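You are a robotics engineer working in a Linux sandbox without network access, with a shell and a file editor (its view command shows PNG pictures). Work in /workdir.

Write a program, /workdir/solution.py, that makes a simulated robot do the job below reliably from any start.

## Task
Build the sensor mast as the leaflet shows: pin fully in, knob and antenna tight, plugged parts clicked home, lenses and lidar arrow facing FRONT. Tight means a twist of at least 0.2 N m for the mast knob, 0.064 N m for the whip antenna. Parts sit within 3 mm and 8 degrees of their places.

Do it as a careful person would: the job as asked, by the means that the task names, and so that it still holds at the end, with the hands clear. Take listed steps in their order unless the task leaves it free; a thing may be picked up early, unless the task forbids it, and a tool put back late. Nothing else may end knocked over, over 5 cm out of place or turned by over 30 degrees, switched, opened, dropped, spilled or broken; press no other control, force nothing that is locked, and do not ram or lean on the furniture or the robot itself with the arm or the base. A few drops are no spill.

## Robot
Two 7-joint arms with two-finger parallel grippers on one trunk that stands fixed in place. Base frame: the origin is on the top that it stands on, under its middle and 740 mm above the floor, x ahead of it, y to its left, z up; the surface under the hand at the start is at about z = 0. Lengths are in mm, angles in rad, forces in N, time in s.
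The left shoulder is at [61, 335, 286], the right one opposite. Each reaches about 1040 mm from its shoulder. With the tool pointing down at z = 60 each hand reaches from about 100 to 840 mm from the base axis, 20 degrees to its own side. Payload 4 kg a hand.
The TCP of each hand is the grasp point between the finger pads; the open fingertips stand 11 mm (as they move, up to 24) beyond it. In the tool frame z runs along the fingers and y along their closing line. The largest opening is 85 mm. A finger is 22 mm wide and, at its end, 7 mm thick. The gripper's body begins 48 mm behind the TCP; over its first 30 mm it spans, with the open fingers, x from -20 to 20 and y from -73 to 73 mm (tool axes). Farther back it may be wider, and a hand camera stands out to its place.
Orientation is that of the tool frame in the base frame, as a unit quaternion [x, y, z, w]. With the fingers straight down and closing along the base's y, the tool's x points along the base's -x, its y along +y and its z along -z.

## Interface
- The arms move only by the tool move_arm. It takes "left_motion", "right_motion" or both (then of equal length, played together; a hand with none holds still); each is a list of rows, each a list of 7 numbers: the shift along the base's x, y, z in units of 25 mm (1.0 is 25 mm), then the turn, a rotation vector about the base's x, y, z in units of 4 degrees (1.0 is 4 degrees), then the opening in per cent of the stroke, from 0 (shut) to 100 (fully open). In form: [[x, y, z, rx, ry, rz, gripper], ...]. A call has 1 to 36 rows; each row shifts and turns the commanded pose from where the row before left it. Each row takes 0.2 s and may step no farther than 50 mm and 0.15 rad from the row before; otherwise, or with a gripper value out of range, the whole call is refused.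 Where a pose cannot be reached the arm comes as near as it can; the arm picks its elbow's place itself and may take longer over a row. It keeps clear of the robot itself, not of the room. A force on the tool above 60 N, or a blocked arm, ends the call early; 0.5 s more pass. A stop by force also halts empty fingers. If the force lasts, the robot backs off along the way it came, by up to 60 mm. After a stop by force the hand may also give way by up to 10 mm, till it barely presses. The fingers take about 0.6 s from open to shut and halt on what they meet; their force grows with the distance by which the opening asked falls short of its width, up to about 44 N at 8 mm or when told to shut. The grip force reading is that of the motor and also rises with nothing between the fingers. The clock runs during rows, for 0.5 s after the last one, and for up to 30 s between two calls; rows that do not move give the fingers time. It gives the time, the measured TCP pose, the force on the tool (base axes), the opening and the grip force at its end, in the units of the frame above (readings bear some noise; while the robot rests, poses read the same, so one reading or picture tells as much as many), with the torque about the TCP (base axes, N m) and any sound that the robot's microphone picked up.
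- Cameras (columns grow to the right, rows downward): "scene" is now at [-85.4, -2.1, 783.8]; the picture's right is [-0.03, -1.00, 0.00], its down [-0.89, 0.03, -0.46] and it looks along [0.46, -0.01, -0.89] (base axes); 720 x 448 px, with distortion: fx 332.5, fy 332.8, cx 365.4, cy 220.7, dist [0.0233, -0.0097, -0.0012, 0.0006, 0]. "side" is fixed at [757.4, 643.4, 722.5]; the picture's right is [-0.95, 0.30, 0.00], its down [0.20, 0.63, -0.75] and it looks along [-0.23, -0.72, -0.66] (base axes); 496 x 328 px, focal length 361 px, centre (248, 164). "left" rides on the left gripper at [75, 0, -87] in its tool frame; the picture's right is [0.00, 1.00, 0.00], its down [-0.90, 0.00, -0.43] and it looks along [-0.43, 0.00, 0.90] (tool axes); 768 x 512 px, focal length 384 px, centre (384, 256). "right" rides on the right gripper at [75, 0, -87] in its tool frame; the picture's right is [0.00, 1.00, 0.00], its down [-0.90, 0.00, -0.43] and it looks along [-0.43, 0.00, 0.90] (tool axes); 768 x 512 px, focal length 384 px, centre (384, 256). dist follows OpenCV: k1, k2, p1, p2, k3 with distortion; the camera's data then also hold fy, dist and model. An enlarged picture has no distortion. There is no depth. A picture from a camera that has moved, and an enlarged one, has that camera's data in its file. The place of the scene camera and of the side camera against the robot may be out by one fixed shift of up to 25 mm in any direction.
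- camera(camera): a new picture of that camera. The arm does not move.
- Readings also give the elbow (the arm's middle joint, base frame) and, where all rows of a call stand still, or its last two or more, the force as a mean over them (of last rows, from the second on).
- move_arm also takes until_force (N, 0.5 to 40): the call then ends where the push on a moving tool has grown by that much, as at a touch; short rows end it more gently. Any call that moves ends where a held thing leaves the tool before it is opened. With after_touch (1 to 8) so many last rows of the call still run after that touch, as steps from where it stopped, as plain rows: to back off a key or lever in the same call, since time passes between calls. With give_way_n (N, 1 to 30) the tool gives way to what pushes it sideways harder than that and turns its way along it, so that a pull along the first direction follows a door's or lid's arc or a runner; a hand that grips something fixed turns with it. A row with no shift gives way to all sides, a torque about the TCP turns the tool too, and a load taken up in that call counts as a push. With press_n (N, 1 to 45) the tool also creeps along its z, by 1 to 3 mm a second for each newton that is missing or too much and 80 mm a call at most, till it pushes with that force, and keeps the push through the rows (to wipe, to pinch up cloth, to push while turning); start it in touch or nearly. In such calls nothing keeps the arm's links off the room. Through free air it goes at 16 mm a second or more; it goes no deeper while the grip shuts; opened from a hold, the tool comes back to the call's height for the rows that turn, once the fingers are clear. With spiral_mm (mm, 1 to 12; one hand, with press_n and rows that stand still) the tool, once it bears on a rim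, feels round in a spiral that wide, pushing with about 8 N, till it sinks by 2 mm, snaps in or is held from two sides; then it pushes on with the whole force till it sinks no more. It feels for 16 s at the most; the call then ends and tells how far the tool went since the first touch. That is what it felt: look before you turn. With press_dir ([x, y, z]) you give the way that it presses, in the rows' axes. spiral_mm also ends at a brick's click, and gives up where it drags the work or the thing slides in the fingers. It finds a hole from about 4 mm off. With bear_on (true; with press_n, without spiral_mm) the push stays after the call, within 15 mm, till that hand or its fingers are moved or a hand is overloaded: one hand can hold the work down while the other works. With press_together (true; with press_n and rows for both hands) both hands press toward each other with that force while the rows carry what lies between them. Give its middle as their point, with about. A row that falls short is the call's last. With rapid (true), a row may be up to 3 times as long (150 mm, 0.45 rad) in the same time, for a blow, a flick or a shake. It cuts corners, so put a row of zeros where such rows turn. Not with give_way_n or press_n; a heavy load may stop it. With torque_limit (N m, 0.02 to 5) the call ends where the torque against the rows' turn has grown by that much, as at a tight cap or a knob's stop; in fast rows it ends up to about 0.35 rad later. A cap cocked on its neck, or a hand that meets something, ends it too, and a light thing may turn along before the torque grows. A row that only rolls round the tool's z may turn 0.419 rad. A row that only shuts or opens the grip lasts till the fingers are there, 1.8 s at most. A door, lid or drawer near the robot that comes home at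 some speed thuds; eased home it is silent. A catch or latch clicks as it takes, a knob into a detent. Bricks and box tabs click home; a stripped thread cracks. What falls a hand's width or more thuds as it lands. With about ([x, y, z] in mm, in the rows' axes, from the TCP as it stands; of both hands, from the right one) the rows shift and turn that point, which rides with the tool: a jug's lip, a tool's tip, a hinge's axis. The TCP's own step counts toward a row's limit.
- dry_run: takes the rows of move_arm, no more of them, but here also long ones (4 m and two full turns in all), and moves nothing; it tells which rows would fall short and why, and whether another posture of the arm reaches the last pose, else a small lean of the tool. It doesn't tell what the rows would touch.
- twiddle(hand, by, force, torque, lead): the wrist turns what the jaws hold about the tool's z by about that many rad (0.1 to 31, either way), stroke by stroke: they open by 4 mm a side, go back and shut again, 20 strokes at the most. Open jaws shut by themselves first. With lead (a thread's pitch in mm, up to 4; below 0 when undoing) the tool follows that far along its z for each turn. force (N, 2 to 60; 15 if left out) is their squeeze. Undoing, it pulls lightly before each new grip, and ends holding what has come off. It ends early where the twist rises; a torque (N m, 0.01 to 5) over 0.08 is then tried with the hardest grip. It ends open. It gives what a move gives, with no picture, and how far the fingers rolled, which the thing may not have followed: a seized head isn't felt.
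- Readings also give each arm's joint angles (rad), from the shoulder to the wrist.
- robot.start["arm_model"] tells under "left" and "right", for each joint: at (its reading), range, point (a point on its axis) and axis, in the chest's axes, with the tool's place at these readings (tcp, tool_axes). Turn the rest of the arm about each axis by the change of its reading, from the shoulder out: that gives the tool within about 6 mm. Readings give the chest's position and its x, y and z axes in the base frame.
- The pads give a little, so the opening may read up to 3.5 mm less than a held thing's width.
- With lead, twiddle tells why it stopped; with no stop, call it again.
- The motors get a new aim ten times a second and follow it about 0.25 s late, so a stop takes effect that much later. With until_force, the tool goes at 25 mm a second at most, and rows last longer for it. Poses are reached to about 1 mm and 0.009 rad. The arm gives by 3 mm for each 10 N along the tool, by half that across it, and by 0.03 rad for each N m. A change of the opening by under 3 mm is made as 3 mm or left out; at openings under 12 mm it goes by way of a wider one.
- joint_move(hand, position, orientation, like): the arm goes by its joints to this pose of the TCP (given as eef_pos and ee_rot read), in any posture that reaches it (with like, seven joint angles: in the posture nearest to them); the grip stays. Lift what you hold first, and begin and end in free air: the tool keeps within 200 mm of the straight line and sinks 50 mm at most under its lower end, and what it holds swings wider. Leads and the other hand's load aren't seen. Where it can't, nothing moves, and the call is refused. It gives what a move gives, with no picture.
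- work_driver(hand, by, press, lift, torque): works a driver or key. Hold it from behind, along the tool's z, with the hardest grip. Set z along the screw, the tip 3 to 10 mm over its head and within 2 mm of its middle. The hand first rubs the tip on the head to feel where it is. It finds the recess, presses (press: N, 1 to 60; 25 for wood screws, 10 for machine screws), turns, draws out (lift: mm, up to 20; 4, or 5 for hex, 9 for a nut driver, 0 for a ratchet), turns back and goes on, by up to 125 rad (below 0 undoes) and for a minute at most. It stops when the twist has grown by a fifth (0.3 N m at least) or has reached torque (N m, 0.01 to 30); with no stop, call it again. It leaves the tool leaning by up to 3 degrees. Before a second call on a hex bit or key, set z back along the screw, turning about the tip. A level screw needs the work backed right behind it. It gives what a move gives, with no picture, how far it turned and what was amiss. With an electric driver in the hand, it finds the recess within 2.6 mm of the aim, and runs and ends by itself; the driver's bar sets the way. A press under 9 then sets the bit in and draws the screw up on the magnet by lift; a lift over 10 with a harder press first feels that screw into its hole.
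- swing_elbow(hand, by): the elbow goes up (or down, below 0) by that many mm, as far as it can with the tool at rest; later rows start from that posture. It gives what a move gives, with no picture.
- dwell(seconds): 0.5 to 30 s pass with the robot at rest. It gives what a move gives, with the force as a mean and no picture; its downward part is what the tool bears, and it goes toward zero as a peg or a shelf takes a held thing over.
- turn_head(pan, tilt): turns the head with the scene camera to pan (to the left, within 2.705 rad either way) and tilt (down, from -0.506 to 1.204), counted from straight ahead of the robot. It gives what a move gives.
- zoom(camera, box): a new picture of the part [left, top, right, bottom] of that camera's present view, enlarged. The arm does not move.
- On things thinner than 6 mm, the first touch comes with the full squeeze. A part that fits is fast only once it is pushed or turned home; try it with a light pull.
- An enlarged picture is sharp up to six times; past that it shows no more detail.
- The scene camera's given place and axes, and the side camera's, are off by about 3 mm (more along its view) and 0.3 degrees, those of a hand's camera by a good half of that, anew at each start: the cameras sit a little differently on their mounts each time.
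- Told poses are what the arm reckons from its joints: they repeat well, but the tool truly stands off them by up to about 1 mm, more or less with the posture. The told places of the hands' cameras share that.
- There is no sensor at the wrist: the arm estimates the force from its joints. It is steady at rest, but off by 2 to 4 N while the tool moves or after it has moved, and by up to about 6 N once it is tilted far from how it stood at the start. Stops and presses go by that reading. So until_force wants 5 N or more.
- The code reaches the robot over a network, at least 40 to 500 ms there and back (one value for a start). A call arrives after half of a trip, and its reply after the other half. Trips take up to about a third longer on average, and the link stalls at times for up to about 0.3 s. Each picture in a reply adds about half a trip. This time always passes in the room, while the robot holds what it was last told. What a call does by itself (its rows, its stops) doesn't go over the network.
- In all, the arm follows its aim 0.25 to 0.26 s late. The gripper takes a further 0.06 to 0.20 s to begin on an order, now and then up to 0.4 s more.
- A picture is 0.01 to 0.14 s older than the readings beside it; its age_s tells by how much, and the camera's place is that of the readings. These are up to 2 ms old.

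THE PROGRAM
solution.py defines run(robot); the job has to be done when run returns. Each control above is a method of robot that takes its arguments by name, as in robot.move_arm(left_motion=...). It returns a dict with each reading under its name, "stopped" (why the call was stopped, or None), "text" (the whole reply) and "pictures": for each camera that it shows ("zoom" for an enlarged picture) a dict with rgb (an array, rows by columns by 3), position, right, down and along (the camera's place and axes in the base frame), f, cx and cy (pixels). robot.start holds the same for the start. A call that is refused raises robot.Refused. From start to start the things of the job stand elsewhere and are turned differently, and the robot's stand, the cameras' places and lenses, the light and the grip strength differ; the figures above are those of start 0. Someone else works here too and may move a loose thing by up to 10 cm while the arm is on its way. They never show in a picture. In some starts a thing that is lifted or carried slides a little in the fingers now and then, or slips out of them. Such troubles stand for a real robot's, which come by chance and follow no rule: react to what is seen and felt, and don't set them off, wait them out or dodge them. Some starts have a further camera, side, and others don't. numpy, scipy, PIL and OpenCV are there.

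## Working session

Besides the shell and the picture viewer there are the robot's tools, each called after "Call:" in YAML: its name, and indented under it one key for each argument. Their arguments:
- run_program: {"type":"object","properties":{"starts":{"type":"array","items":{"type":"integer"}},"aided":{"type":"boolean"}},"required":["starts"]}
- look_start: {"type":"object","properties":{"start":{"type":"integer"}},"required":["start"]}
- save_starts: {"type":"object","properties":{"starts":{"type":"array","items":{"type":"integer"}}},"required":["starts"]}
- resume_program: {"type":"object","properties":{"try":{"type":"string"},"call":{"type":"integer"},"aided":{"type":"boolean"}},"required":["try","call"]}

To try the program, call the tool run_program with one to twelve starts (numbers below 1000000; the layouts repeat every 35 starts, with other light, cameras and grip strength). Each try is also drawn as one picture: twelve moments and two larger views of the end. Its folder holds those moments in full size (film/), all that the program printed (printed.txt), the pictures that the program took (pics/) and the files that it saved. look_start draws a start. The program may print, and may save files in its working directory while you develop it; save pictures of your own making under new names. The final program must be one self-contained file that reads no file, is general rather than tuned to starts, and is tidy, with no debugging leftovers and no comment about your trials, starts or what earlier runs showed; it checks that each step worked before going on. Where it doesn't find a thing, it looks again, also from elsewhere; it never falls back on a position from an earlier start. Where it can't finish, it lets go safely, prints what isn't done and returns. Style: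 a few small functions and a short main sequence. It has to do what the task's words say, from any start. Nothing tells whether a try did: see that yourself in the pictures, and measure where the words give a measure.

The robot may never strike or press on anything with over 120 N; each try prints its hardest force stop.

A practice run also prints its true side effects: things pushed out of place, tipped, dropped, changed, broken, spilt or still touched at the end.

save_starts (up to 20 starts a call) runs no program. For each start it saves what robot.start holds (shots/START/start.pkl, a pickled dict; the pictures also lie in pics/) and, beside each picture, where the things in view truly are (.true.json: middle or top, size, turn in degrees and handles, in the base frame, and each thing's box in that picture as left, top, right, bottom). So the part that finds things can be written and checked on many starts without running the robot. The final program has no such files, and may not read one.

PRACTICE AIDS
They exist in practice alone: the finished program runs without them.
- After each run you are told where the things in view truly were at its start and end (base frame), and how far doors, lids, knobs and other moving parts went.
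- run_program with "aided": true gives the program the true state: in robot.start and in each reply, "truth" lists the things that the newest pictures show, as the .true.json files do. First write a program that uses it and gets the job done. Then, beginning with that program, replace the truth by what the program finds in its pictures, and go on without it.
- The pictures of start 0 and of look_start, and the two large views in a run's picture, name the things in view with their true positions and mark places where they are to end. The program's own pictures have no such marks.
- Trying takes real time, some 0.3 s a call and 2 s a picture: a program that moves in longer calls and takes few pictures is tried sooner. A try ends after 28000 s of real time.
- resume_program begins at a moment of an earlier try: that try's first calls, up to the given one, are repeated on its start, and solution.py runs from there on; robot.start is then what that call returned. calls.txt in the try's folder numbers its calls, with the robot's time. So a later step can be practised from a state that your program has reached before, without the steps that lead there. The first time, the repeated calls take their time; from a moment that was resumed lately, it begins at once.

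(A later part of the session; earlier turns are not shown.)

```bash
cd /workdir && wc -l src/*.py && ls
```

```text
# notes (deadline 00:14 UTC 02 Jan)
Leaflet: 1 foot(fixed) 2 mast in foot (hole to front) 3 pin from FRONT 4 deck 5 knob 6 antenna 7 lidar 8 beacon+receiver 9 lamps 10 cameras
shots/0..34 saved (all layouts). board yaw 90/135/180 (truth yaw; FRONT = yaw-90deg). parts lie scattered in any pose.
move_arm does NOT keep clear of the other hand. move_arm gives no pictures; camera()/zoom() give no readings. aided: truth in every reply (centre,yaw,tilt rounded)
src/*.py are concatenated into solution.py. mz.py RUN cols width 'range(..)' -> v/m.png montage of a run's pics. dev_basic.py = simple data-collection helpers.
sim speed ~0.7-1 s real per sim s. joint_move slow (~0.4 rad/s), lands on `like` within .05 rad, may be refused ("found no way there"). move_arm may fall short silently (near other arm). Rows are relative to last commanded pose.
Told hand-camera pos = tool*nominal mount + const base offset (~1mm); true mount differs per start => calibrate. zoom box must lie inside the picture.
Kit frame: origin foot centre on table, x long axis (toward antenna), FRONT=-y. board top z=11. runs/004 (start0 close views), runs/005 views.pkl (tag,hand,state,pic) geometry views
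Gripper (tool frame, w=opening): tip z=11+sqrt(57^2-(w/2-5.5)^2)-43.4; pad y w/2..+6.5, z tip-37.5..tip, x+-11; backing to w/2+13.5 from tip-6.5, x+-8; knuckle z tip-38..-56 y to w/2+32 x+-13.5;
 coupler (w/2+25,tip-50)->(w85:63,-88; w51:62,-77; w0:56,-64) r7; inner link x+-19.5 z-35..-83; palm z=-49; base r38 z-100..-150; box x-55..-30 z-83..-120 y+-17; cam x65..97 z-82..-113 y+-12; module x..78 z-135..-170 y+-46
Rests (kit frame, rails 30x9 z11..21): (+-310,-100),(+-225,-100) dy9.6; beacon (190,-15) 10.5; receiver (290,85) 12.6; lidar (175,80) 46 long 10.7; pin (120,-75) 32x8 to z29,(120,-116) 30x8 to 19; mast stand 44x44 (-135,-100); knob home (-135,-35); antenna (290,-10); deck centre (-238,78); board centre (0,-5) 720x320; table front edge ~25mm beyond board
   86 src/a_geom.py
  133 src/b_shape.py
  150 src/c_kit.py
   68 src/d_chain.py
  138 src/e_fit.py
  145 src/f_sight.py
  226 src/g_hand.py
  175 src/h_bench.py
  139 src/i_plan.py
  171 src/j_job.py
 1431 total
ba.py
base.py
build.sh
chk.py
dev_basic.py
dev_collect.py
dev_wrap.py
dims.py
ed.py
im.py
lib.py
mont.py
mz.py
pics
rect.py
replay.py
runs
shots
solution.py
src
st.py
start0
summ.py
t.py
t1.py
t2.py
t3.py
t4.py
t5.py
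t6.py
t7.py
t8.py
tr.py
v
```

```bash
cd /workdir && cat src/a_geom.py src/b_shape.py src/c_kit.py
```

```text
"""Builds the sensor mast: finds each part with the hand cameras, plans a grip and fits it."""
import contextlib
import itertools
from dataclasses import dataclass
from functools import cached_property, lru_cache, reduce

import cv2
import numpy as np
from scipy.spatial import ConvexHull
from scipy.spatial.transform import Rotation

# ------------------------------------------------------------------ poses (4 x 4, mm)

X, Y, Z = np.eye(3)
DEG = np.pi / 180


def pose(rotation=np.eye(3), position=(0, 0, 0)):
    out = np.zeros(np.broadcast_shapes(np.shape(rotation)[:-2], np.shape(position)[:-1]) + (4, 4))
    out[..., :3, :3], out[..., :3, 3], out[..., 3, 3] = rotation, position, 1
    return out


def shift(vector):
    return pose(position=vector)


def over(x, y, z=0):
    return shift([x, y, z])


def turn(axis, degrees):
    return pose(Rotation.from_rotvec(np.multiply.outer(np.multiply(degrees, DEG), axis)).as_matrix())


def inverse(a):
    return np.linalg.inv(a)


def carry(a, points):
    return points @ np.swapaxes(a[..., :3, :3], -1, -2) + a[..., None, :3, 3]


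def place(a):
    return a[..., :3, 3]


def length(vectors):
    return np.sqrt(np.sum(np.square(vectors), axis=-1))


def unit(vectors):
    return vectors / np.maximum(length(vectors), 1e-9)[..., None]


def between(points, low, high):
    inside = (points > low) & (points < high)
    return inside[..., 0] & inside[..., 1] & inside[..., -1]


def gap(a, b):
    """The shift and the turn, in base axes, that lead from pose a to pose b."""
    spin = b[..., :3, :3] @ np.swapaxes(a[..., :3, :3], -1, -2)
    spin = Rotation.from_matrix(spin.reshape(-1, 3, 3)).as_rotvec().reshape(spin.shape[:-1])
    return np.concatenate([place(b) - place(a), spin], axis=-1)


def nudge(a, step):
    """Pose a after a shift and a turn about its own origin, both in base axes."""
    step = np.asarray(step, float)
    return pose(Rotation.from_rotvec(step[..., 3:]).as_matrix() @ a[..., :3, :3], place(a) + step[..., :3])


def product(*poses):
    """Every chain of one pose from each of the given sets."""
    return reduce(lambda a, b: (a.reshape(-1, 1, 4, 4) @ b).reshape(-1, 4, 4), poses)


def grid(xs, ys, z=0):
    return np.stack(np.broadcast_arrays(*np.meshgrid(xs, ys), z), -1).astype(float)


LEANS = turn(Z, np.arange(120) * 137.508) @ turn(Y, np.arccos(np.linspace(1, -1, 120)) / DEG)
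DIRECTIONS = LEANS[:, :3, 2]


# ------------------------------------------------------------------ shapes

def ring(z, half_x, half_y=None, radius=0):
    """The outline of a rounded rectangle at height z, or of a circle where one size is given."""
    steps = np.linspace(0, 90, 7 if half_y is None else 5 if radius else 1)
    if half_y is None:
        half_y = radius = half_x
    angles = np.add.outer([0, 90, 180, 270], steps).ravel() * DEG
    corners = np.repeat([[1, 1], [-1, 1], [-1, -1], [1, -1]], len(steps), 0) * [half_x - radius, half_y - radius]
    return np.c_[corners + radius * np.c_[np.cos(angles), np.sin(angles)], np.full(len(angles), z)]


def solid(paint, *rings, at=np.eye(4)):
    """A convex piece that spans the given rings."""
    return paint, ConvexHull(carry(at, np.vstack([ring(*sizes) for sizes in rings])))


def prism(paint, low, high, *sizes, at=np.eye(4)):
    return solid(paint, (low, *sizes), (high, *sizes), at=at)


def mouth(at, *sizes):
    """The rim of a hole, as edges: start, end and the normals on their two sides."""
    rim = carry(at, ring(0, *sizes))
    return np.stack(np.broadcast_arrays(rim, np.roll(rim, -1, 0), at[:3, 2], at[:3, 2]), 1)


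def hull_edges(hull):
    face, corner = np.nonzero(hull.neighbors > np.arange(hull.nsimplex)[:, None])
    ends = [hull.points[hull.simplices[face, (corner + k) % 3]] for k in (1, 2)]
    edges = np.stack([*ends, hull.equations[face, :3], hull.equations[hull.neighbors[face, corner], :3]], 1)
    return edges[length(edges[:, 2] - edges[:, 3]) > 0.01]


def edge_samples(edges, spacing):
    """Points spread evenly along edges, each with its edge's direction and two normals."""
    run = np.r_[0, np.cumsum(length(edges[:, 1] - edges[:, 0]))]
    where = np.interp(np.arange(0.1, run[-1], spacing), run, np.arange(len(run)))
    start, end, left, right = np.swapaxes(edges[where.astype(int)], 0, 1)
    return np.stack([start + (end - start) * (where % 1)[:, None], unit(end - start), left, right], 1)


def hull_skin(hull, spacing):
    """Points spread evenly over a convex piece, with their normals."""
    a, b, c = np.swapaxes(hull.points[hull.simplices], 0, 1)
    area = np.cumsum(length(np.cross(b - a, c - a))) / 2
    index = np.arange(max(4, int(area[-1] / spacing ** 2))) + 0.5
    face = np.searchsorted(area, index / len(index) * area[-1])
    u, v = np.sqrt(index * 0.7549 % 1)[:, None], (index * 0.5698 % 1)[:, None]
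    return a[face] * (1 - u) + b[face] * u * (1 - v) + c[face] * u * v, hull.equations[face, :3]


class Shape:
    """Convex pieces and hole mouths, with sample points on their skin and along their edges."""

    def __init__(self, solids, mouths=(), spacing=2.5):
        self.pieces = [(np.unique(hull.equations.round(5), axis=0), hull.min_bound, hull.max_bound)
                       for _, hull in solids]
        self.corners = np.vstack([hull.points for _, hull in solids])
        self.middle = (self.corners.min(0) + self.corners.max(0)) / 2
        self.radius = length(self.corners - self.middle).max()
        self.solids, self.spacing = solids, spacing

        skins = [hull_skin(hull, spacing) for _, hull in solids]
        paints = np.concatenate([[paint] * len(points) for (paint, _), (points, _) in zip(solids, skins)])
        points, normals = (np.vstack(column) for column in zip(*skins))
        outside = self.distance(points + 0.05 * normals) > 0
        self.skin, self.normals, self.paints = points[outside], normals[outside], paints[outside]

        creases = edge_samples(np.vstack([hull_edges(hull) for _, hull in solids]), spacing / 2)
        self.edges = np.vstack([creases[self.distance(creases[:, 0]) > -0.05]]
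                               + [edge_samples(rims, spacing / 3) for rims in mouths])
        self.sunk = np.maximum(0, -self.distance(self.edges[:, 0]))

    def distance(self, points, within=40):
        """About how far points lie outside the shape: negative inside it, and `within` at the most."""
        out = np.full(len(points), float(within))
        index = np.flatnonzero(between(points, self.corners.min(0) - within, self.corners.max(0) + within))
        points = points[index]
        for faces, low, high in self.pieces:
            near = between(points, low - within, high + within)
            if near.any():
                by_faces = (faces[:, :3] @ points[near].T + faces[:, 3:]).max(0)
                by_box = length(points[near] - np.clip(points[near], low, high))
                by_both = np.where(by_box > 0, np.maximum(by_faces, by_box), by_faces)
                out[index[near]] = np.minimum(out[index[near]], by_both)
        return out

    def hides(self, eye, points):
        """Which points the shape hides from the eye; a piece never hides what lies within it."""
        hidden = np.zeros(len(points), bool)
        for faces, _, _ in self.pieces:
            here, there = faces[:, :3] @ points.T + faces[:, 3:] + 0.03, faces[:, :3] @ eye[:, None] + faces[:, 3:]
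            crossing = here / (here - there + 1e-12)
            enters = np.where(here > 0, np.where(there < 0, crossing, 2), 0).max(0)
            leaves = np.where((here <= 0) & (there > 0), crossing, 1).min(0)
            hidden |= (enters > 0) & (enters < leaves)
        return hidden

    def edges_seen(self, eye):
        """Points and directions of the outline, the creases and the rims that an eye sees."""
        points, along, left, right = np.swapaxes(self.edges, 0, 1)
        sight = unit(eye - points)
        a, b, bend = np.sum(sight * left, 1), np.sum(sight * right, 1), np.sum(left * right, 1)
        seen = np.flatnonzero((a * b < 0) | (np.maximum(a, b) > 0.15) & ((bend < 0.8) | (bend > 0.99999)))
        seen = seen[~self.hides(eye, points[seen] + 1.5 * self.sunk[seen, None] * left[seen])]
        return points[seen], along[seen]

    @cached_property
    def rough(self):
        return Shape(self.solids, spacing=2 * self.spacing)

    @cached_property
    def lies(self):
        """The ways in which the shape can rest on a level top, with its middle over the origin."""
        faces = ConvexHull(self.corners - self.middle).equations
        faces = faces[np.argsort(-faces[:, 3])]
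        faces = faces[~np.triu(faces[:, :3] @ faces[:, :3].T > 0.97, 1).any(0)]
        spins = [Rotation.align_vectors([-Z], [face[:3]])[0].as_matrix() for face in faces]
        return pose(spins, -faces[:, 3:] * Z) @ shift(-self.middle)

    @cached_property
    def uncovered(self):
        eyes = self.middle + (250 + 2 * self.radius) * DIRECTIONS
        return np.array([~self.hides(eye, self.skin) | (self.normals @ (eye - self.middle) < 0) for eye in eyes])

    def skin_seen(self, eyes):
        """The solid angle under which each eye sees each skin point."""
        sights = unit(eyes - self.middle)
        spread = sights * np.square(self.spacing / length(eyes - self.middle))[:, None]
        return np.maximum(0, np.float32(spread @ self.normals.T)) * self.uncovered[np.argmax(sights @ DIRECTIONS.T, 1)]


# ------------------------------------------------------------------ the kit and the gripper
# Each part has its origin where it seats, z up and its front toward -y. The kit's origin lies on
# the table under the middle of the foot.

BOARD_PAINT, MAT, WOOD, BLACK, GREY, WHITE, STEEL, BRASS, YELLOW, ORANGE, RED, GREEN, BLUE, GLASS, PAPER = range(15)
BOARD_TOP, FOOT_TOP, PIN_HEIGHT, SOCKET_TOP = 11, 26, 42, 61


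def facing(y, z):
    return over(0, y, z) @ turn(X, 90)


def peg(paint, *sizes, at=np.eye(4)):
    return solid(paint, (0, *sizes), (-5.3, *sizes), (-7.5, *np.subtract(sizes, 1)), at=at)


def rails(x, y, half_length, apart):
    return [prism(WOOD, BOARD_TOP, 20, half_length, 4.5, at=over(x, y + side)) for side in (-apart, apart)]


MAST_STAND = over(-135, -100, BOARD_TOP)
BOARD = Shape([prism(BOARD_PAINT, 0, BOARD_TOP, 359, 159, 12, at=over(0, -5))], spacing=24)
LABEL = Shape([prism(WHITE, 0, BOARD_TOP, 55, 10, at=over(0, -152))], spacing=24)
RESTS = Shape([rail for x in (-310, -225, 225, 310) for rail in rails(x, -100, 15, 9.5)]
              + rails(190, -15, 15, 10.5) + rails(290, 85, 15, 12.5) + rails(175, 80, 23, 10.5)
              + [prism(WOOD, BOARD_TOP, 29, 4.5, 45, at=over(x, 78)) for x in (-298, -178)]
              + [prism(WOOD, BOARD_TOP, 29, 16, 4, at=over(120, -75)),
                 prism(WOOD, BOARD_TOP, 19, 15, 4, at=over(120, -116)),
                 prism(WOOD, 0, 10, 22, 22, at=MAST_STAND)], spacing=6)
FOOT = Shape([prism(GREY, 13.5, FOOT_TOP, 69.8, 59.8, 11.5), prism(GREY, FOOT_TOP, SOCKET_TOP, 18.9, 18.9),
              prism(WHITE, FOOT_TOP, FOOT_TOP + 0.1, 18.2, 7.2, at=over(36, -34))],
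             [mouth(over(0, 0, SOCKET_TOP), 14.6, 14.6), mouth(over(0, 0, SOCKET_TOP - 1.8), 12.7, 12.7),
              mouth(facing(-18.9, PIN_HEIGHT), 5)], 4)
FOOT_ON_BOARD = Shape(FOOT.solids + [prism(BOARD_PAINT, 10, BOARD_TOP, 100, 95)], spacing=7)
LEAFLET = Shape([prism(PAPER, 2, 303, 210, 2, at=over(0, -95) @ turn(X, -30)), prism(PAPER, 0, 4, 150, 95),
                 *[(PAPER, ConvexHull([[x + side, y, z] for side in (-2, 2) for y, z in ((-90, 0), (90, 0), (20, 190))]))
                   for x in (-110, 110)]], spacing=20)
LEAFLET_SHADE = Shape([prism(PAPER, 0, 30, 235, 150, at=over(0, 50))], spacing=90)
MAST_HOLE = facing(-12.3, 16)
MAST = Shape([solid(STEEL, (0, 11.4, 11.4), (1.5, 12.3, 12.3), (80, 12.3, 12.3)),
              solid(STEEL, (80, 3.8), (108.5, 3.8), (110, 3))],
             [mouth(turn(Z, side) @ MAST_HOLE, 4.5) for side in (0, 180)], 3.5)
PIN = Shape([prism(RED, 0, 19.7, 8.2), solid(STEEL, (0, 2.6), (-39, 2.6), (-43.3, 1.7))], spacing=2)
DECK = Shape([prism(WHITE, -4, 0, 106, 60, 12.5, at=over(0, 14)), prism(WHITE, 0, 12, 15.8),
              prism(GREY, -18, -4, 18, 18), prism(BRASS, 0, 2, 6, at=over(88, 54)),
              prism(STEEL, 2, 11.5, 2.6, at=over(88, 54))],
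             [mouth(over(x, y, -0.7), *sizes) for x, y, *sizes in (
                 (-82, -27, 10.2, 4.1), (82, -27, 10.2, 4.1), (-40, -29, 5.2, 4.1), (40, -29, 5.2, 4.1),
                 (-74, 42, 7.2, 7.2), (52, 30, 5.1), (-14, 47, 4.1), (14, 47, 2.7))]
             + [mouth(over(0, 0, 11.7), 4.2)], 6)
KNOB = Shape([prism(BRASS, 0, 11, 8.5), prism(BLUE, 11, 24, 14.6)], [mouth(over(0, 0, 23), 4.2)], 2.2)
ANTENNA = Shape([prism(BRASS, 0, 12.5, 8.2), solid(BLACK, (12.5, 8.3), (36, 8.3), (41.6, 4.1)),
                 solid(BLACK, (41.6, 4.1), (69.8, 3.5), (72.3, 2))])
LIDAR = Shape([prism(GREY, 0, 15.2, 23.9), prism(BLACK, 15.2, 36, 22.4), solid(GREY, (36, 23.5), (40.6, 23.5), (42, 17)),
               peg(STEEL, 4, at=over(-14, 0)), peg(STEEL, 2.5, at=over(14, 0)),
               (WHITE, ConvexHull([[x, y, z] for x, y in ((-9, 4), (9, 4), (0, -17)) for z in (42, 42.1)]))],
              spacing=3.2)
BEACON = Shape([peg(BLACK, 4.8), prism(BLACK, 0, 12, 11.3),
                solid(ORANGE, (12, 10.9), (31, 10.9), (36.6, 8.9), (40, 4.9))], spacing=2.2)
RECEIVER = Shape([peg(BLACK, 7, 7), prism(GREEN, 0, 14, 21, 21, 8.4), prism(GREEN, 14, 18, 17, 17, 8.3)], spacing=3)
LAMP = Shape([peg(BLACK, 5, 4), prism(YELLOW, 0, 28, 10.9, 9.9, 3), prism(STEEL, 0, 5.2, 9.2, at=facing(-9.9, 16))],
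             spacing=2.2)
CAMERA = Shape([peg(BLACK, 10, 4), prism(BLACK, 0, 34, 18, 13, 4), prism(BLACK, 0, 13, 10, at=facing(-13, 18)),
                prism(STEEL, 7.7, 9.5, 10.7, at=facing(-13, 18)), prism(GLASS, 13, 13.1, 7.8, at=facing(-13, 18))],
               spacing=2.8)


@dataclass(eq=False)
class Kind:
    """A kind of part: how it is spotted, gripped, set down and fitted."""
    name: str
    shape: Shape
    marks: tuple  # the paints by which it is spotted
    blot: float  # the radius of the patch that they show
    twins: int  # how many turns about its z look the same and fit the same
    pinches: list  # middle, closing line and width of each place where it can be held
    soles: tuple  # the sides on which it may be set down
    heights: tuple = (25,)  # about how far over the table its patch may lie
    depth: float = 7.5  # how far it goes into its seat
    pitch: float = 0  # of its thread
    torque: float = 0  # with which it is tightened
    push: float = 45  # the force that it may take to get it home

    @cached_property
    def heart(self):
        return self.shape.skin[np.isin(self.shape.paints, self.marks)].mean(0)

    @cached_property
    def turns(self):
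        return turn(Z, np.arange(self.twins) * 360 / self.twins)


def all_round(z, width):
    return [(z * Z, spin[:3, 0], width) for spin in turn(Z, np.arange(0, 180, 15))]


ROUND = 24
KINDS = {kind.name: kind for kind in (
    Kind("deck", DECK, (WHITE,), 58, 1, all_round(6, 32), (-Z,), depth=40, push=12),
    Kind("pin", PIN, (RED,), 9, ROUND, [(15 * Z, X, 17), (21 * Z, X, 17)], (Y,), depth=43, push=0),
    Kind("knob", KNOB, (BLUE,), 13, ROUND, [(17 * Z, X, 29)], (-Z, Y), depth=10, pitch=1.25, torque=0.26),
    Kind("beacon", BEACON, (ORANGE,), 12, ROUND, [(20 * Z, X, 22)], (Y,)),
    Kind("receiver", RECEIVER, (GREEN,), 20, 4, [(8 * Z, X, 42)], (-Z, Y)),
    Kind("lamp", LAMP, (YELLOW,), 12, 1, [(17 * Z, X, 22), (17 * Z - 2.5 * Y, Y, 25), (11 * Z, Z, 36)], (Y, X, -X)),
    Kind("lidar", LIDAR, (GREY, WHITE), 24, 1, all_round(17, 48), (-Z, Y), heights=(50,)),
    Kind("camera", CAMERA, (BLACK,), 17, 1, [(19 * Z, X, 36), (19.5 * Z - 5.5 * Y, Y, 39), (14 * Z, Z, 42)],
         (-Z, Y, X, -X), heights=(35,)),
    Kind("antenna", ANTENNA, (BLACK,), 8, ROUND, [(25 * Z, X, 16.5)], (-Z,), (18, 42), 9.5, pitch=1, torque=0.1),
    Kind("mast", MAST, (STEEL,), 12, 2, [(66 * Z, X, 25), (66 * Z, Y, 25)], (-Z, X, Y), (32, 93), 35, push=12))}

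DECK_SEAT = over(0, 0, FOOT_TOP + 88)
# The leaflet's steps in their order: the part, what takes it, and its seat there.
STEPS = [("mast", "foot", over(0, 0, FOOT_TOP)), ("pin", "foot", facing(-19.2, PIN_HEIGHT)), ("deck", "foot", DECK_SEAT),
         ("knob", "deck", over(0, 0, 12)), ("antenna", "deck", over(88, 54, 2)), ("lidar", "deck", over(0, 47)),
         ("beacon", "deck", over(52, 30)), ("receiver", "deck", over(-74, 42)),
         ("lamp", "deck", over(-40, -29)), ("lamp", "deck", over(40, -29)),
         ("camera", "deck", over(-82, -27)), ("camera", "deck", over(82, -27))]

FULL_OPENING = 85.2
TRUNK = Shape([prism(GREY, 0, 345, 55, at=over(60, y)) for y in (-330, 330)]
              + [prism(GREY, 0, 140, 54), prism(GREY, 60, 850, 75, 45, at=over(-90, 0))], spacing=80)
TRUNK_SHADE = Shape([prism(GREY, 0, 200, 80, at=over(60, y)) for y in (-330, 330)], spacing=90)
MOUNT = pose(np.transpose([[0, 1, 0], [-0.9028, 0, -0.4301], [-0.4301, 0, 0.9028]]), [75, 0, -87.2])
PALM = Shape([solid(BLACK, (-49, 20, 22), (-80, 20, 42), (-100, 20, 40)), prism(BLACK, -170, -100, 39),
              prism(BLACK, -120, -83, 13, 17, at=over(-43, 0)), prism(BLACK, -115, -82, 28, 13, at=over(69, 0)),
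              prism(BLACK, -170, -135, 22, 46, at=over(57, 0))], spacing=14)


def tip(opening):
    """How far the fingertips stand beyond the TCP."""
    return np.sqrt(57 ** 2 - (opening / 2 - 5.5) ** 2) - 32.3


def pads(opening):
    outline = [*ring(0, 10.85, 18.65, 5)[:10, :2], (-10.85, -18.65), (10.85, -18.65)]
    return [(BLACK, ConvexHull([[x, side * (opening / 2 + y), z + tip(opening) - 18.6] for x, z in outline
                                for y in layer])) for side in (-1, 1) for layer in ((0, 1.4), (1.4, 6.5))]


@lru_cache(64)
def fingers(opening):
    """The pads, their backs and the links that carry them."""
    y, z = opening / 2, tip(opening)
    plates = ((8, [(y + 6, z - 6), (y + 13.5, z - 8), (y + 13.5, z - 40), (y + 6, z - 40)]),
              (14, [(y + 2, z - 38), (y + 30, z - 44), (64 + y / 7, -62 - y * 0.65), (30, -85), (y + 2, z - 50)]),
              (19.5, [(y * 0.7, z - 58), (y * 0.7 + 16, z - 58), (22, -83), (5, -83)]))
    return Shape(pads(opening) + [(BLACK, ConvexHull([[x, side * a, b] for x in (-half, half) for a, b in outline]))
                                  for half, outline in plates for side in (-1, 1)], spacing=11)
```

```bash
cd /workdir && cat src/d_chain.py src/e_fit.py src/f_sight.py
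```

```text
# ------------------------------------------------------------------ arm kinematics

class Chain:
    """Forward and inverse kinematics of one arm, for many postures at once."""

    SWIVELS = np.array([0, -0.35, 0.35, -0.75, 0.75])

    def __init__(self, model, chest):
        self.low, self.high = np.transpose(model["range"])
        self.points = carry(chest, np.array(model["point"]))
        self.axes = unit(np.array(model["axis"]) @ chest[:3, :3].T)
        self.tool = chest @ pose(Rotation.from_matrix(np.transpose(model["tool_axes"])).as_matrix(), model["tcp"])
        self.tool, self.points, self.axes = (a[0] for a in self.forward(-np.array([model["at"]])))
        self.signs = np.sign(self.axes.sum(axis=1))

    def forward(self, angles):
        """Tool poses, joint places and joint axes."""
        at = np.tile(np.eye(4), (len(angles), 1, 1))
        points, axes = [], []
        for point, axis, angle in zip(self.points, self.axes, angles.T):
            points.append(at[:, :3, :3] @ point + place(at))
            axes.append(at[:, :3, :3] @ axis)
            spin = Rotation.from_rotvec(np.outer(angle, axis)).as_matrix()
            at = at @ pose(spin, point - spin @ point)
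        return at @ self.tool, np.stack(points, 1), np.stack(axes, 1)

    def solve(self, targets, angles, rounds=8):
        """The postures nearest to the given ones, and which of them reach their targets."""
        scale = np.array([1, 1, 1, 300, 300, 300.0])
        for _ in range(rounds):
            tool, points, axes = self.forward(angles)
            miss = gap(tool, targets) * scale
            jac = np.concatenate([np.cross(axes, place(tool)[:, None] - points), axes], axis=2) * scale
            step = jac @ np.linalg.solve(np.swapaxes(jac, 1, 2) @ jac + 60 * np.eye(6), miss[..., None])
            angles = angles + np.clip(step[..., 0], -0.3, 0.3)
        return angles, (length(miss) < 1) & (self.slack(angles) > 0.06)

    def slack(self, angles):
        return np.minimum(angles - self.low, self.high - angles).min(axis=-1)

    def postures(self, targets):
        """Elbow-up postures for the targets, and the number of the target that each reaches."""
        shoulder, elbow, wrist = self.points[[1, 3, 5], 2]
        upper, fore = elbow - shoulder, wrist - elbow
        which, swivel, flip = (a.ravel() for a in np.meshgrid(range(len(targets)), self.SWIVELS, [0, 1]))
        goal = targets[which]
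        reach = place(goal) - goal[:, :3, 2] * (self.tool[2, 3] - wrist) - [*self.points[0, :2], shoulder]
        span = np.clip(length(reach), 200, upper + fore - 2)
        bend = np.arccos((span ** 2 - upper ** 2 - fore ** 2) / (2 * upper * fore))
        lean = np.arccos(unit(reach)[:, 2]) - np.arcsin(fore * np.sin(bend) / span)
        arm = (Rotation.from_rotvec(unit(reach) * swivel[:, None])
               * Rotation.from_euler("ZY", np.c_[np.arctan2(reach[:, 1], reach[:, 0]), lean]))
        hand = ((arm * Rotation.from_rotvec(np.outer(bend, Y))).inv()
                * Rotation.from_matrix(goal[:, :3, :3] @ self.tool[:3, :3].T))
        first, last = arm.as_euler("ZYZ"), hand.as_euler("ZYZ")
        for three, other in ((first, np.abs(first[:, 2]) > 2), (last, flip == 1)):
            three[other] = three[other] * [1, -1, 1] - np.pi * np.sign(three[other]) * [1, 0, 1]
        angles, good = self.solve(goal, np.c_[first, bend, last] * self.signs)
        return angles[good], which[good]

    def strain(self, angles):
        """How awkward postures are: near a joint's end, stretched, straight in the wrist, low in the elbow."""
        elbow = self.forward(angles)[1][:, 3, 2]
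        return (4 * np.maximum(0, 0.45 - self.slack(angles)) + 2 * np.maximum(0, 0.75 - angles[:, 3])
                + 3 * np.maximum(0, 0.4 - np.abs(angles[:, 5])) + 0.3 * (angles[:, 5] < 0)
                + np.maximum(0, 620 - elbow) / 300)


# ------------------------------------------------------------------ fitting shapes to pictures

# Each paint as normal spreads of log(red / green), log(green / blue) and log(green): means, then widths.
PAINTS = {
    BOARD_PAINT: [(0.2, 0.32, 4.95, 0.035, 0.045, 0.18), (0.22, 0.33, 4.7, 0.04, 0.055, 0.28)],
    MAT: [(-0.2, 0.27, 5.0, 0.045, 0.045, 0.18), (-0.19, 0.28, 4.75, 0.055, 0.055, 0.28)],
    WOOD: [(0.22, 0.4, 5.1, 0.05, 0.06, 0.3)],
    BLACK: [(0.05, 0.1, 4.35, 0.04, 0.045, 0.25), (0.08, 0.2, 3.8, 0.1, 0.11, 0.22)],
    GREY: [(0.02, 0.08, 4.75, 0.035, 0.04, 0.22), (0.07, 0.14, 4.4, 0.07, 0.07, 0.3)],
    WHITE: [(0.04, 0.11, 5.42, 0.03, 0.045, 0.12), (0.05, 0.12, 5.25, 0.03, 0.045, 0.16)],
    STEEL: [(0.06, 0.13, 5.15, 0.05, 0.07, 0.28), (0.17, 0.28, 4.8, 0.08, 0.1, 0.3)],
    BRASS: [(0.38, 0.75, 4.4, 0.08, 0.15, 0.3), (0.17, 0.45, 5.15, 0.07, 0.17, 0.25)],
    YELLOW: [(0.24, 1.3, 4.95, 0.08, 0.3, 0.32), (0.08, 0.65, 5.45, 0.07, 0.35, 0.13)],
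    ORANGE: [(0.64, 1.5, 4.7, 0.07, 0.4, 0.28), (0.48, 0.7, 4.9, 0.1, 0.25, 0.25)],
    RED: [(1.05, 0.17, 4.25, 0.24, 0.07, 0.36)],
    GREEN: [(-0.76, 0.61, 4.85, 0.09, 0.06, 0.32), (-0.48, 0.47, 5.15, 0.12, 0.07, 0.18)],
    BLUE: [(-0.26, -0.27, 4.75, 0.09, 0.1, 0.36)],
    GLASS: [(-0.25, -0.42, 4.1, 0.09, 0.18, 0.3), (-0.12, -0.1, 4.2, 0.09, 0.12, 0.35)],
    PAPER: [(0.05, 0.12, 5.25, 0.03, 0.045, 0.18), (0.04, 0.11, 4.7, 0.06, 0.06, 0.4)]}


class View:
    """A picture, the pose of its camera and the things (shape, pose) that may stand in its way."""

    def __init__(self, picture, camera, screens=(), hand=None):
        self.rgb, self.focal, self.hand = picture["rgb"], picture["f"], hand
        self.centre = np.array([picture["cx"], picture["cy"]]) - 0.5
        self.camera, self.screens = camera, list(screens)
        self.logs = cv2.GaussianBlur(np.log(self.rgb + np.float32(12)), (0, 0), 1.1)
        self.reset()

    def reset(self, known=()):
        """Frees every second pixel for searches, but for those of the screens and of known things."""
        self.free = np.pad(np.ones_like(self.rgb[2:-2:2, 2:-2:2, 0]), 1)
        for shape, at in [*self.screens, *known]:
            self.blank(shape, at)

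    @cached_property
    def slopes(self):
        across, down = (cv2.Sobel(self.logs, -1, *order) / 8 for order in ((1, 0), (0, 1)))
        return np.dstack([(across * across).sum(2), (across * down).sum(2), (down * down).sum(2)])

    @cached_property
    def likeness(self):
        """For each paint and every second pixel: from -1 (looks like the table) to 1 (looks like that paint)."""
        red, green, blue = np.moveaxis(self.logs[::2, ::2], 2, 0)
        colour = np.stack([red - green, green - blue, green])
        chance = np.array([np.mean([np.exp(-0.5 * np.square((colour - spread[:3]) / spread[3:]).sum(0))
                                    / spread[3:].prod() for spread in np.float32(PAINTS[paint])[..., None, None]], 0)
                           for paint in sorted(PAINTS)])
        rest = np.tensordot([0.5, 0.35, 0.15], chance[:3], 1) + 0.03 * chance[3:].max(0) + 0.02
        return np.float32(np.clip(np.log(chance / rest + 1e-9) / 3, -1, 1))

    def blank(self, shape, at):
        """Leaves the pixels of a known thing out of all further searches."""
        for _, hull in shape.solids:
            outline = cv2.convexHull(np.int32(self.project(carry(at, hull.points)) / 2 + 0.5))
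            cv2.fillConvexPoly(self.free, outline, 0)
            cv2.polylines(self.free, [outline], True, 0, int(2.5 * self.scale(place(at))) + 1)

    def pixels(self, points, poses=np.eye(4)[None]):
        """Where the points fall in `free`, as flat indices, when each of the poses carries them."""
        lens = np.c_[np.diag([self.focal, self.focal, 0])[:, :2], [*self.centre + 1, 2], np.zeros(3)]
        chains = np.swapaxes(lens @ inverse(self.camera) @ poses, 0, 1).astype(np.float32, order="C")
        across, down, depth = chains @ np.float32(np.c_[points, np.ones(len(points))].T)
        depth, (rows, columns) = np.maximum(depth, 1), self.free.shape
        return np.int32(np.clip(down / depth, 0, rows - 1)) * columns + np.int32(np.clip(across / depth, 0, columns - 1))

    def project(self, points):
        local = (points - place(self.camera)) @ self.camera[:3, :3]
        return local[..., :2] / np.maximum(local[..., 2:], 1) * self.focal + self.centre

    def scale(self, point):
        """Pixels for each mm at a point."""
        return self.focal / max((point - place(self.camera)) @ self.camera[:3, 2], 30)

    def sees(self, points):
        seen = between(self.project(points), 3, np.array(self.rgb.shape[1::-1]) - 4)
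        for shape, at in self.screens:
            back = inverse(at)
            eye, local = place(back @ self.camera), carry(back, points)
            near = seen & (length(np.cross(unit(local - eye), shape.middle - eye)) < shape.radius)
            if near.any():
                seen[near] = ~shape.hides(eye, local[near]) & (shape.distance(local[near], 1) > -1)
        return seen


def sample(image, pixels):
    return cv2.remap(image, pixels.astype(np.float32), None, cv2.INTER_LINEAR)


def edge_pull(shape, at, view, reach):
    """How the picture's edges within about `reach` mm pull on a shape: the normal equations for a
    step of its pose, and how well each of its visible edge points is matched."""
    points, along = shape.edges_seen(place(inverse(at) @ view.camera))
    points, along = carry(at, points), along @ at[:3, :3].T
    seen = view.sees(points)
    if seen.sum() < 8:
        return np.zeros((6, 6)), np.zeros(6), np.zeros(1)
    points, along, scale = points[seen], along[seen], view.scale(points[seen].mean(0))
    pixels = view.project(points)
    normal = unit(view.project(points + 0.1 * along) - pixels)[:, ::-1] * [1, -1]
    spread = max(reach * scale, 1.0)
    offsets = np.arange(-int(2.5 * spread) - 2, int(2.5 * spread) + 3)
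    xx, xy, yy = np.moveaxis(sample(view.slopes, pixels[:, None] + normal[:, None] * offsets[:, None]), 2, 0)
    energy = xx * normal[:, :1] ** 2 + 2 * xy * normal[:, :1] * normal[:, 1:] + yy * normal[:, 1:] ** 2
    slope = np.sqrt(np.maximum(4 * energy - 3 * (xx + yy), 0))
    before, peak, after = slope[:, :-2], slope[:, 1:-1], slope[:, 2:]
    where = offsets[1:-1] + np.clip((after - before) / np.maximum(4 * peak - 2 * before - 2 * after, 1e-9), -1, 1)
    weight = ((peak > before) & (peak >= after)) * peak ** 3 / (peak ** 3 + 0.022 ** 3)
    weight = weight * np.exp(-0.5 * (where / spread) ** 2)
    total = weight.sum(1)
    miss = (weight * where).sum(1) / (total + 1e-9) / scale
    pull = np.stack([np.sum((view.project(points + 0.1 * axis) - pixels) * normal, 1) for axis in (X, Y, Z)], 1)
    jac = np.c_[pull, np.cross(points - place(at), pull)] * 10 / scale
    trust = total / (total + 0.15) / (0.3 + reach) ** 2
    return jac.T @ (jac * trust[:, None]), jac.T @ (trust * miss), weight.max(1)


def adjust(shape, at, views, links, doubt, reach):
    """Finds unknowns of the given doubt that bring the shape onto the edges of all views; each view's
    link turns the unknowns into a step of the pose. Gives them and how well each edge point matches."""
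    unknowns, prior = np.zeros(len(doubt)), np.diag(1 / np.square(doubt))
    for now in [*np.geomspace(reach, 0.25, int(4 * np.log2(reach / 0.25)) + 2), 0.25]:
        pulls = [edge_pull(shape, nudge(at, link @ unknowns), view, now) for view, link in zip(views, links)]
        matrix = prior + sum(link.T @ pull[0] @ link for pull, link in zip(pulls, links))
        vector = sum(link.T @ pull[1] for pull, link in zip(pulls, links)) - prior @ unknowns
        unknowns += np.linalg.solve(matrix, vector)
    return unknowns, np.concatenate([pull[2] for pull in pulls])


def fit(shape, at, views, reach=2.0, doubt=(5, 5, 5, 0.2, 0.2, 0.2), axes=np.eye(3)):
    """Refines a pose whose doubt is given along `axes`; each further view may itself be a little off."""
    links = [np.c_[np.kron(np.eye(2), axes), np.kron(own[1:], np.eye(6, 3))] for own in np.eye(len(views))]
    unknowns, matches = adjust(shape, at, views, links, np.r_[doubt, [0.4] * 3 * (len(views) - 1)], reach)
    return nudge(at, np.mean(links, 0) @ unknowns), matches


# ------------------------------------------------------------------ recognising things

def paint_score(shape, poses, views):
    """For each pose, the area that the shape explains better than the table does, and its whole area."""
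    total, back = np.zeros((2, len(poses))), inverse(poses)
    for view in views:
        pixels = view.pixels(shape.skin, poses)
        likeness = view.likeness.take(pixels + shape.paints * view.free.size) * view.free.take(pixels)
        area = shape.skin_seen(place(back @ view.camera))
        total += [np.sum(area * likeness, 1), area.sum(1)]
    return total


def distinct(poses, twins):
    """Which poses differ from all those before them."""
    z_alike, x_alike = (poses[:, :3, axis] @ poses[:, :3, axis].T for axis in (2, 0))
    x_alike = np.abs(np.sin(np.arccos(np.clip(x_alike, -1, 1)) * twins / 2)) < 0.13 * twins
    near = length(place(poses)[:, None] - place(poses)) < 10
    return ~np.triu((z_alike > 0.97) & x_alike & near, 1).any(0)


def search(shape, poses, views, wobble, twins=1, effort=300):
    """Lets the best of the given poses climb to where the shape's paints suit the views; best first."""
    dice, pivot = np.random.default_rng(0), shift(shape.middle)
    scores = np.concatenate([paint_score(shape.rough, batch, views)[0]
                             for batch in np.array_split(poses, len(poses) // 2000 + 1)])
    for keep, size in zip(np.geomspace(effort / 2, effort / 20, 14).astype(int), np.geomspace(1, 0.12, 14)):
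        poses = poses[np.argsort(-scores)[:2 * keep]]
        poses = poses[distinct(poses, twins)][:keep]
        brood = 3 * effort // len(poses)
        steps = dice.normal(size=(len(poses) * brood, 6)) * wobble * size
        steps[::brood] = 0
        trials = nudge(np.repeat(poses @ pivot, brood, 0), steps) @ inverse(pivot)
        lowest = trials[:, 2, 3] + (trials[:, 2, :3] @ shape.corners.T).min(1)
        trials[:, 2, 3] += np.clip(lowest, -1, 22) - lowest
        scores = paint_score(shape, trials, views)[0]
        best = scores.reshape(-1, brood).argmax(1) + np.arange(len(poses)) * brood
        poses, scores = trials[best], scores[best]
    poses = poses[np.argsort(-scores)]
    return poses[distinct(poses, twins)]


def best_of(shape, poses, views):
    """The pose that suits the paints and edges of the views best, and the share of its edges that match."""
    matches = [np.concatenate([edge_pull(shape, at, view, 0.25)[2] for view in views]) for at in poses]
    explained, whole = paint_score(shape, np.array(poses), views)
    edges = np.array([np.sum(match - 0.3) for match in matches]) / max(map(len, matches))
    best = np.argmax(explained / whole.max() + 1.5 * edges)
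    return poses[best], matches[best].mean()


def best_fit(shape, poses, views, **options):
    return best_of(shape, [fit(shape, at, views, **options)[0] for at in poses], views)


def settle(shape, at, match, views):
    """Takes a part that seems to lean only a little as level, where the views bear that out as well."""
    up, pivot = at[2, :3], shift(shape.middle)
    lean = pose(Rotation.align_vectors([up], [up * (np.abs(up) > 0.13)])[0].as_matrix())
    flat, matches = fit(shape, at @ pivot @ lean @ inverse(pivot), views, 1.5, (3, 3, 3, 1e-4, 1e-4, 0.1))
    return (flat, matches.mean()) if matches.mean() > 0.92 * match else (at, match)


def cross_hole(at, views):
    """How much more clearly the views show the mast's hole where this pose has it than on the other faces."""
    total = 0
    for view, (sign, face) in itertools.product(views, zip((1, -1, 1, -1), at @ turn(Z, [0, 90, 180, 270]) @ MAST_HOLE)):
        points = carry(face, grid(np.arange(-5, 5.1, 0.5), np.arange(-3, 18.1, 0.5), 0.3).reshape(-1, 3))
        if unit(place(view.camera) - place(face)) @ face[:3, 2] > 0.2 and view.sees(points).all():
            hole, plain = np.array_split(sample(view.slopes, view.project(points)[None])[0] @ [1, 0, 1], 2)
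            total += sign * (np.log(hole.mean() / plain.mean()) - 1.3)
            DEBUG.append(round(float(np.log(hole.mean() / plain.mean())) , 1) + 0j if sign > 0 else round(float(np.log(hole.mean() / plain.mean())), 1))
    return total


DEBUG = []


def spots(kind, views, kit):
    """Where on the table the views show a blot of the kind's paints, and how clearly; the clearest first."""
    found = []
    for height in kind.heights:
        points = carry(kit, grid(np.arange(-520, 560, 3), np.arange(-230, 300, 3), height))
        marked, free = 0, np.float32(0.3)
        for view in views:
            pixels = view.pixels(points.reshape(-1, 3)).reshape(points.shape[:2])
            marked += (np.maximum(view.likeness[list(kind.marks)].max(0), 0) * view.free).take(pixels)
            free += view.free.take(pixels)
        inner, outer = (np.divide(*(cv2.GaussianBlur(image, (0, 0), kind.blot * size) for image in (marked, free)))
                        for size in (0.2, 0.55))
        blots = inner - 1.3 * outer
        peaks = (blots == cv2.dilate(blots, np.ones((int(kind.blot) | 1,) * 2))) & (blots > 0.12)
        found += zip(blots[peaks], points[peaks])
    return sorted(found, key=lambda spot: -spot[0])


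def guesses(kind, spot, views, effort=300):
    """The poses in which a part may rest on a level top at the spot."""
    poses = product(turn(Z, np.arange(0, 360, 15)), kind.shape.lies)
    poses[:, :3, 3] += (spot - place(poses @ shift(kind.heart))) * [1, 1, 0] + 8 * Z
    return search(kind.shape, poses, views, [*[kind.shape.radius / 8] * 3, 0, 0, 0.15], kind.twins, effort)


def evidence(shape, at, views):
    """How well the views bear a pose out, by its paints, by its edges and by bare table around it."""
    total, count = 0, 0.7
    for view in views:
        seen = view.free.take(view.pixels(shape.rough.skin, at[None])).mean()
        explained, whole = paint_score(shape, at[None], [view])[:, 0]
        total, count = total + explained / whole + 2 * seen * (edge_pull(shape, at, view, 1.5)[2].mean() - 0.3), count + seen
    return total / count


def locate(kind, views, kit, ruled_out):
    """The rough pose of the likeliest part of a kind in views of the whole table, or None."""
    found = [(1, kit @ MAST_STAND)] if kind.shape is MAST else []
    for clearness, spot in spots(kind, views, kit)[:4 + len(ruled_out)]:
        near = [view for view in views if view.free.take(view.pixels(spot[None]))]
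        if near:
            found.append((clearness, best_fit(kind.shape, guesses(kind, spot, near, 100)[:2], near)[0]))
    merits = [2 * clearness + evidence(kind.shape, at, views) - sum(length(place(at) - point) < 40 for point in ruled_out)
              for clearness, at in found]
    return found[np.argmax(merits)][1] if max(merits, default=0) > 0.7 else None


def recognise(kind, rough, views):
    """The pose of a part in close views, and the share of its edges that they bear out."""
    shape, heart = kind.shape, shift(kind.heart)
    resting = guesses(kind, place(rough @ heart), views)
    tumbled = product(shift(place(resting[0] @ heart)), LEANS, turn(Z, np.arange(0, 360 / kind.twins, 20)))
    tumbled = search(shape, tumbled @ inverse(heart), views, np.repeat([shape.radius / 8, 0.15], 3), kind.twins)
    at, _ = best_fit(shape, [rough, *resting[:4], *tumbled[:4]], views)
    flips = at @ heart @ pose(Rotation.create_group("O").as_matrix()) @ inverse(heart)
    flips = search(shape, flips, views, np.repeat([shape.radius / 8, 0], 3), kind.twins, 160)
    at, match = settle(shape, *best_fit(shape, [at, *flips[:6]], views), views)
    return at @ turn(Z, 90 * (shape is MAST and cross_hole(at, views) < 0)), match


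def find_standing(shape, views, pitch):
    """The likeliest poses of a large thing that stands upright somewhere on the table."""
    places = shift(grid(np.arange(50, 900, pitch), np.arange(-600, 600, pitch)))
    poses = product(places, turn(Z, np.arange(0, 360, 20)))
    return search(shape, poses, views, [pitch / 3, pitch / 3, 0, 0, 0, 0.1], effort=200)
```

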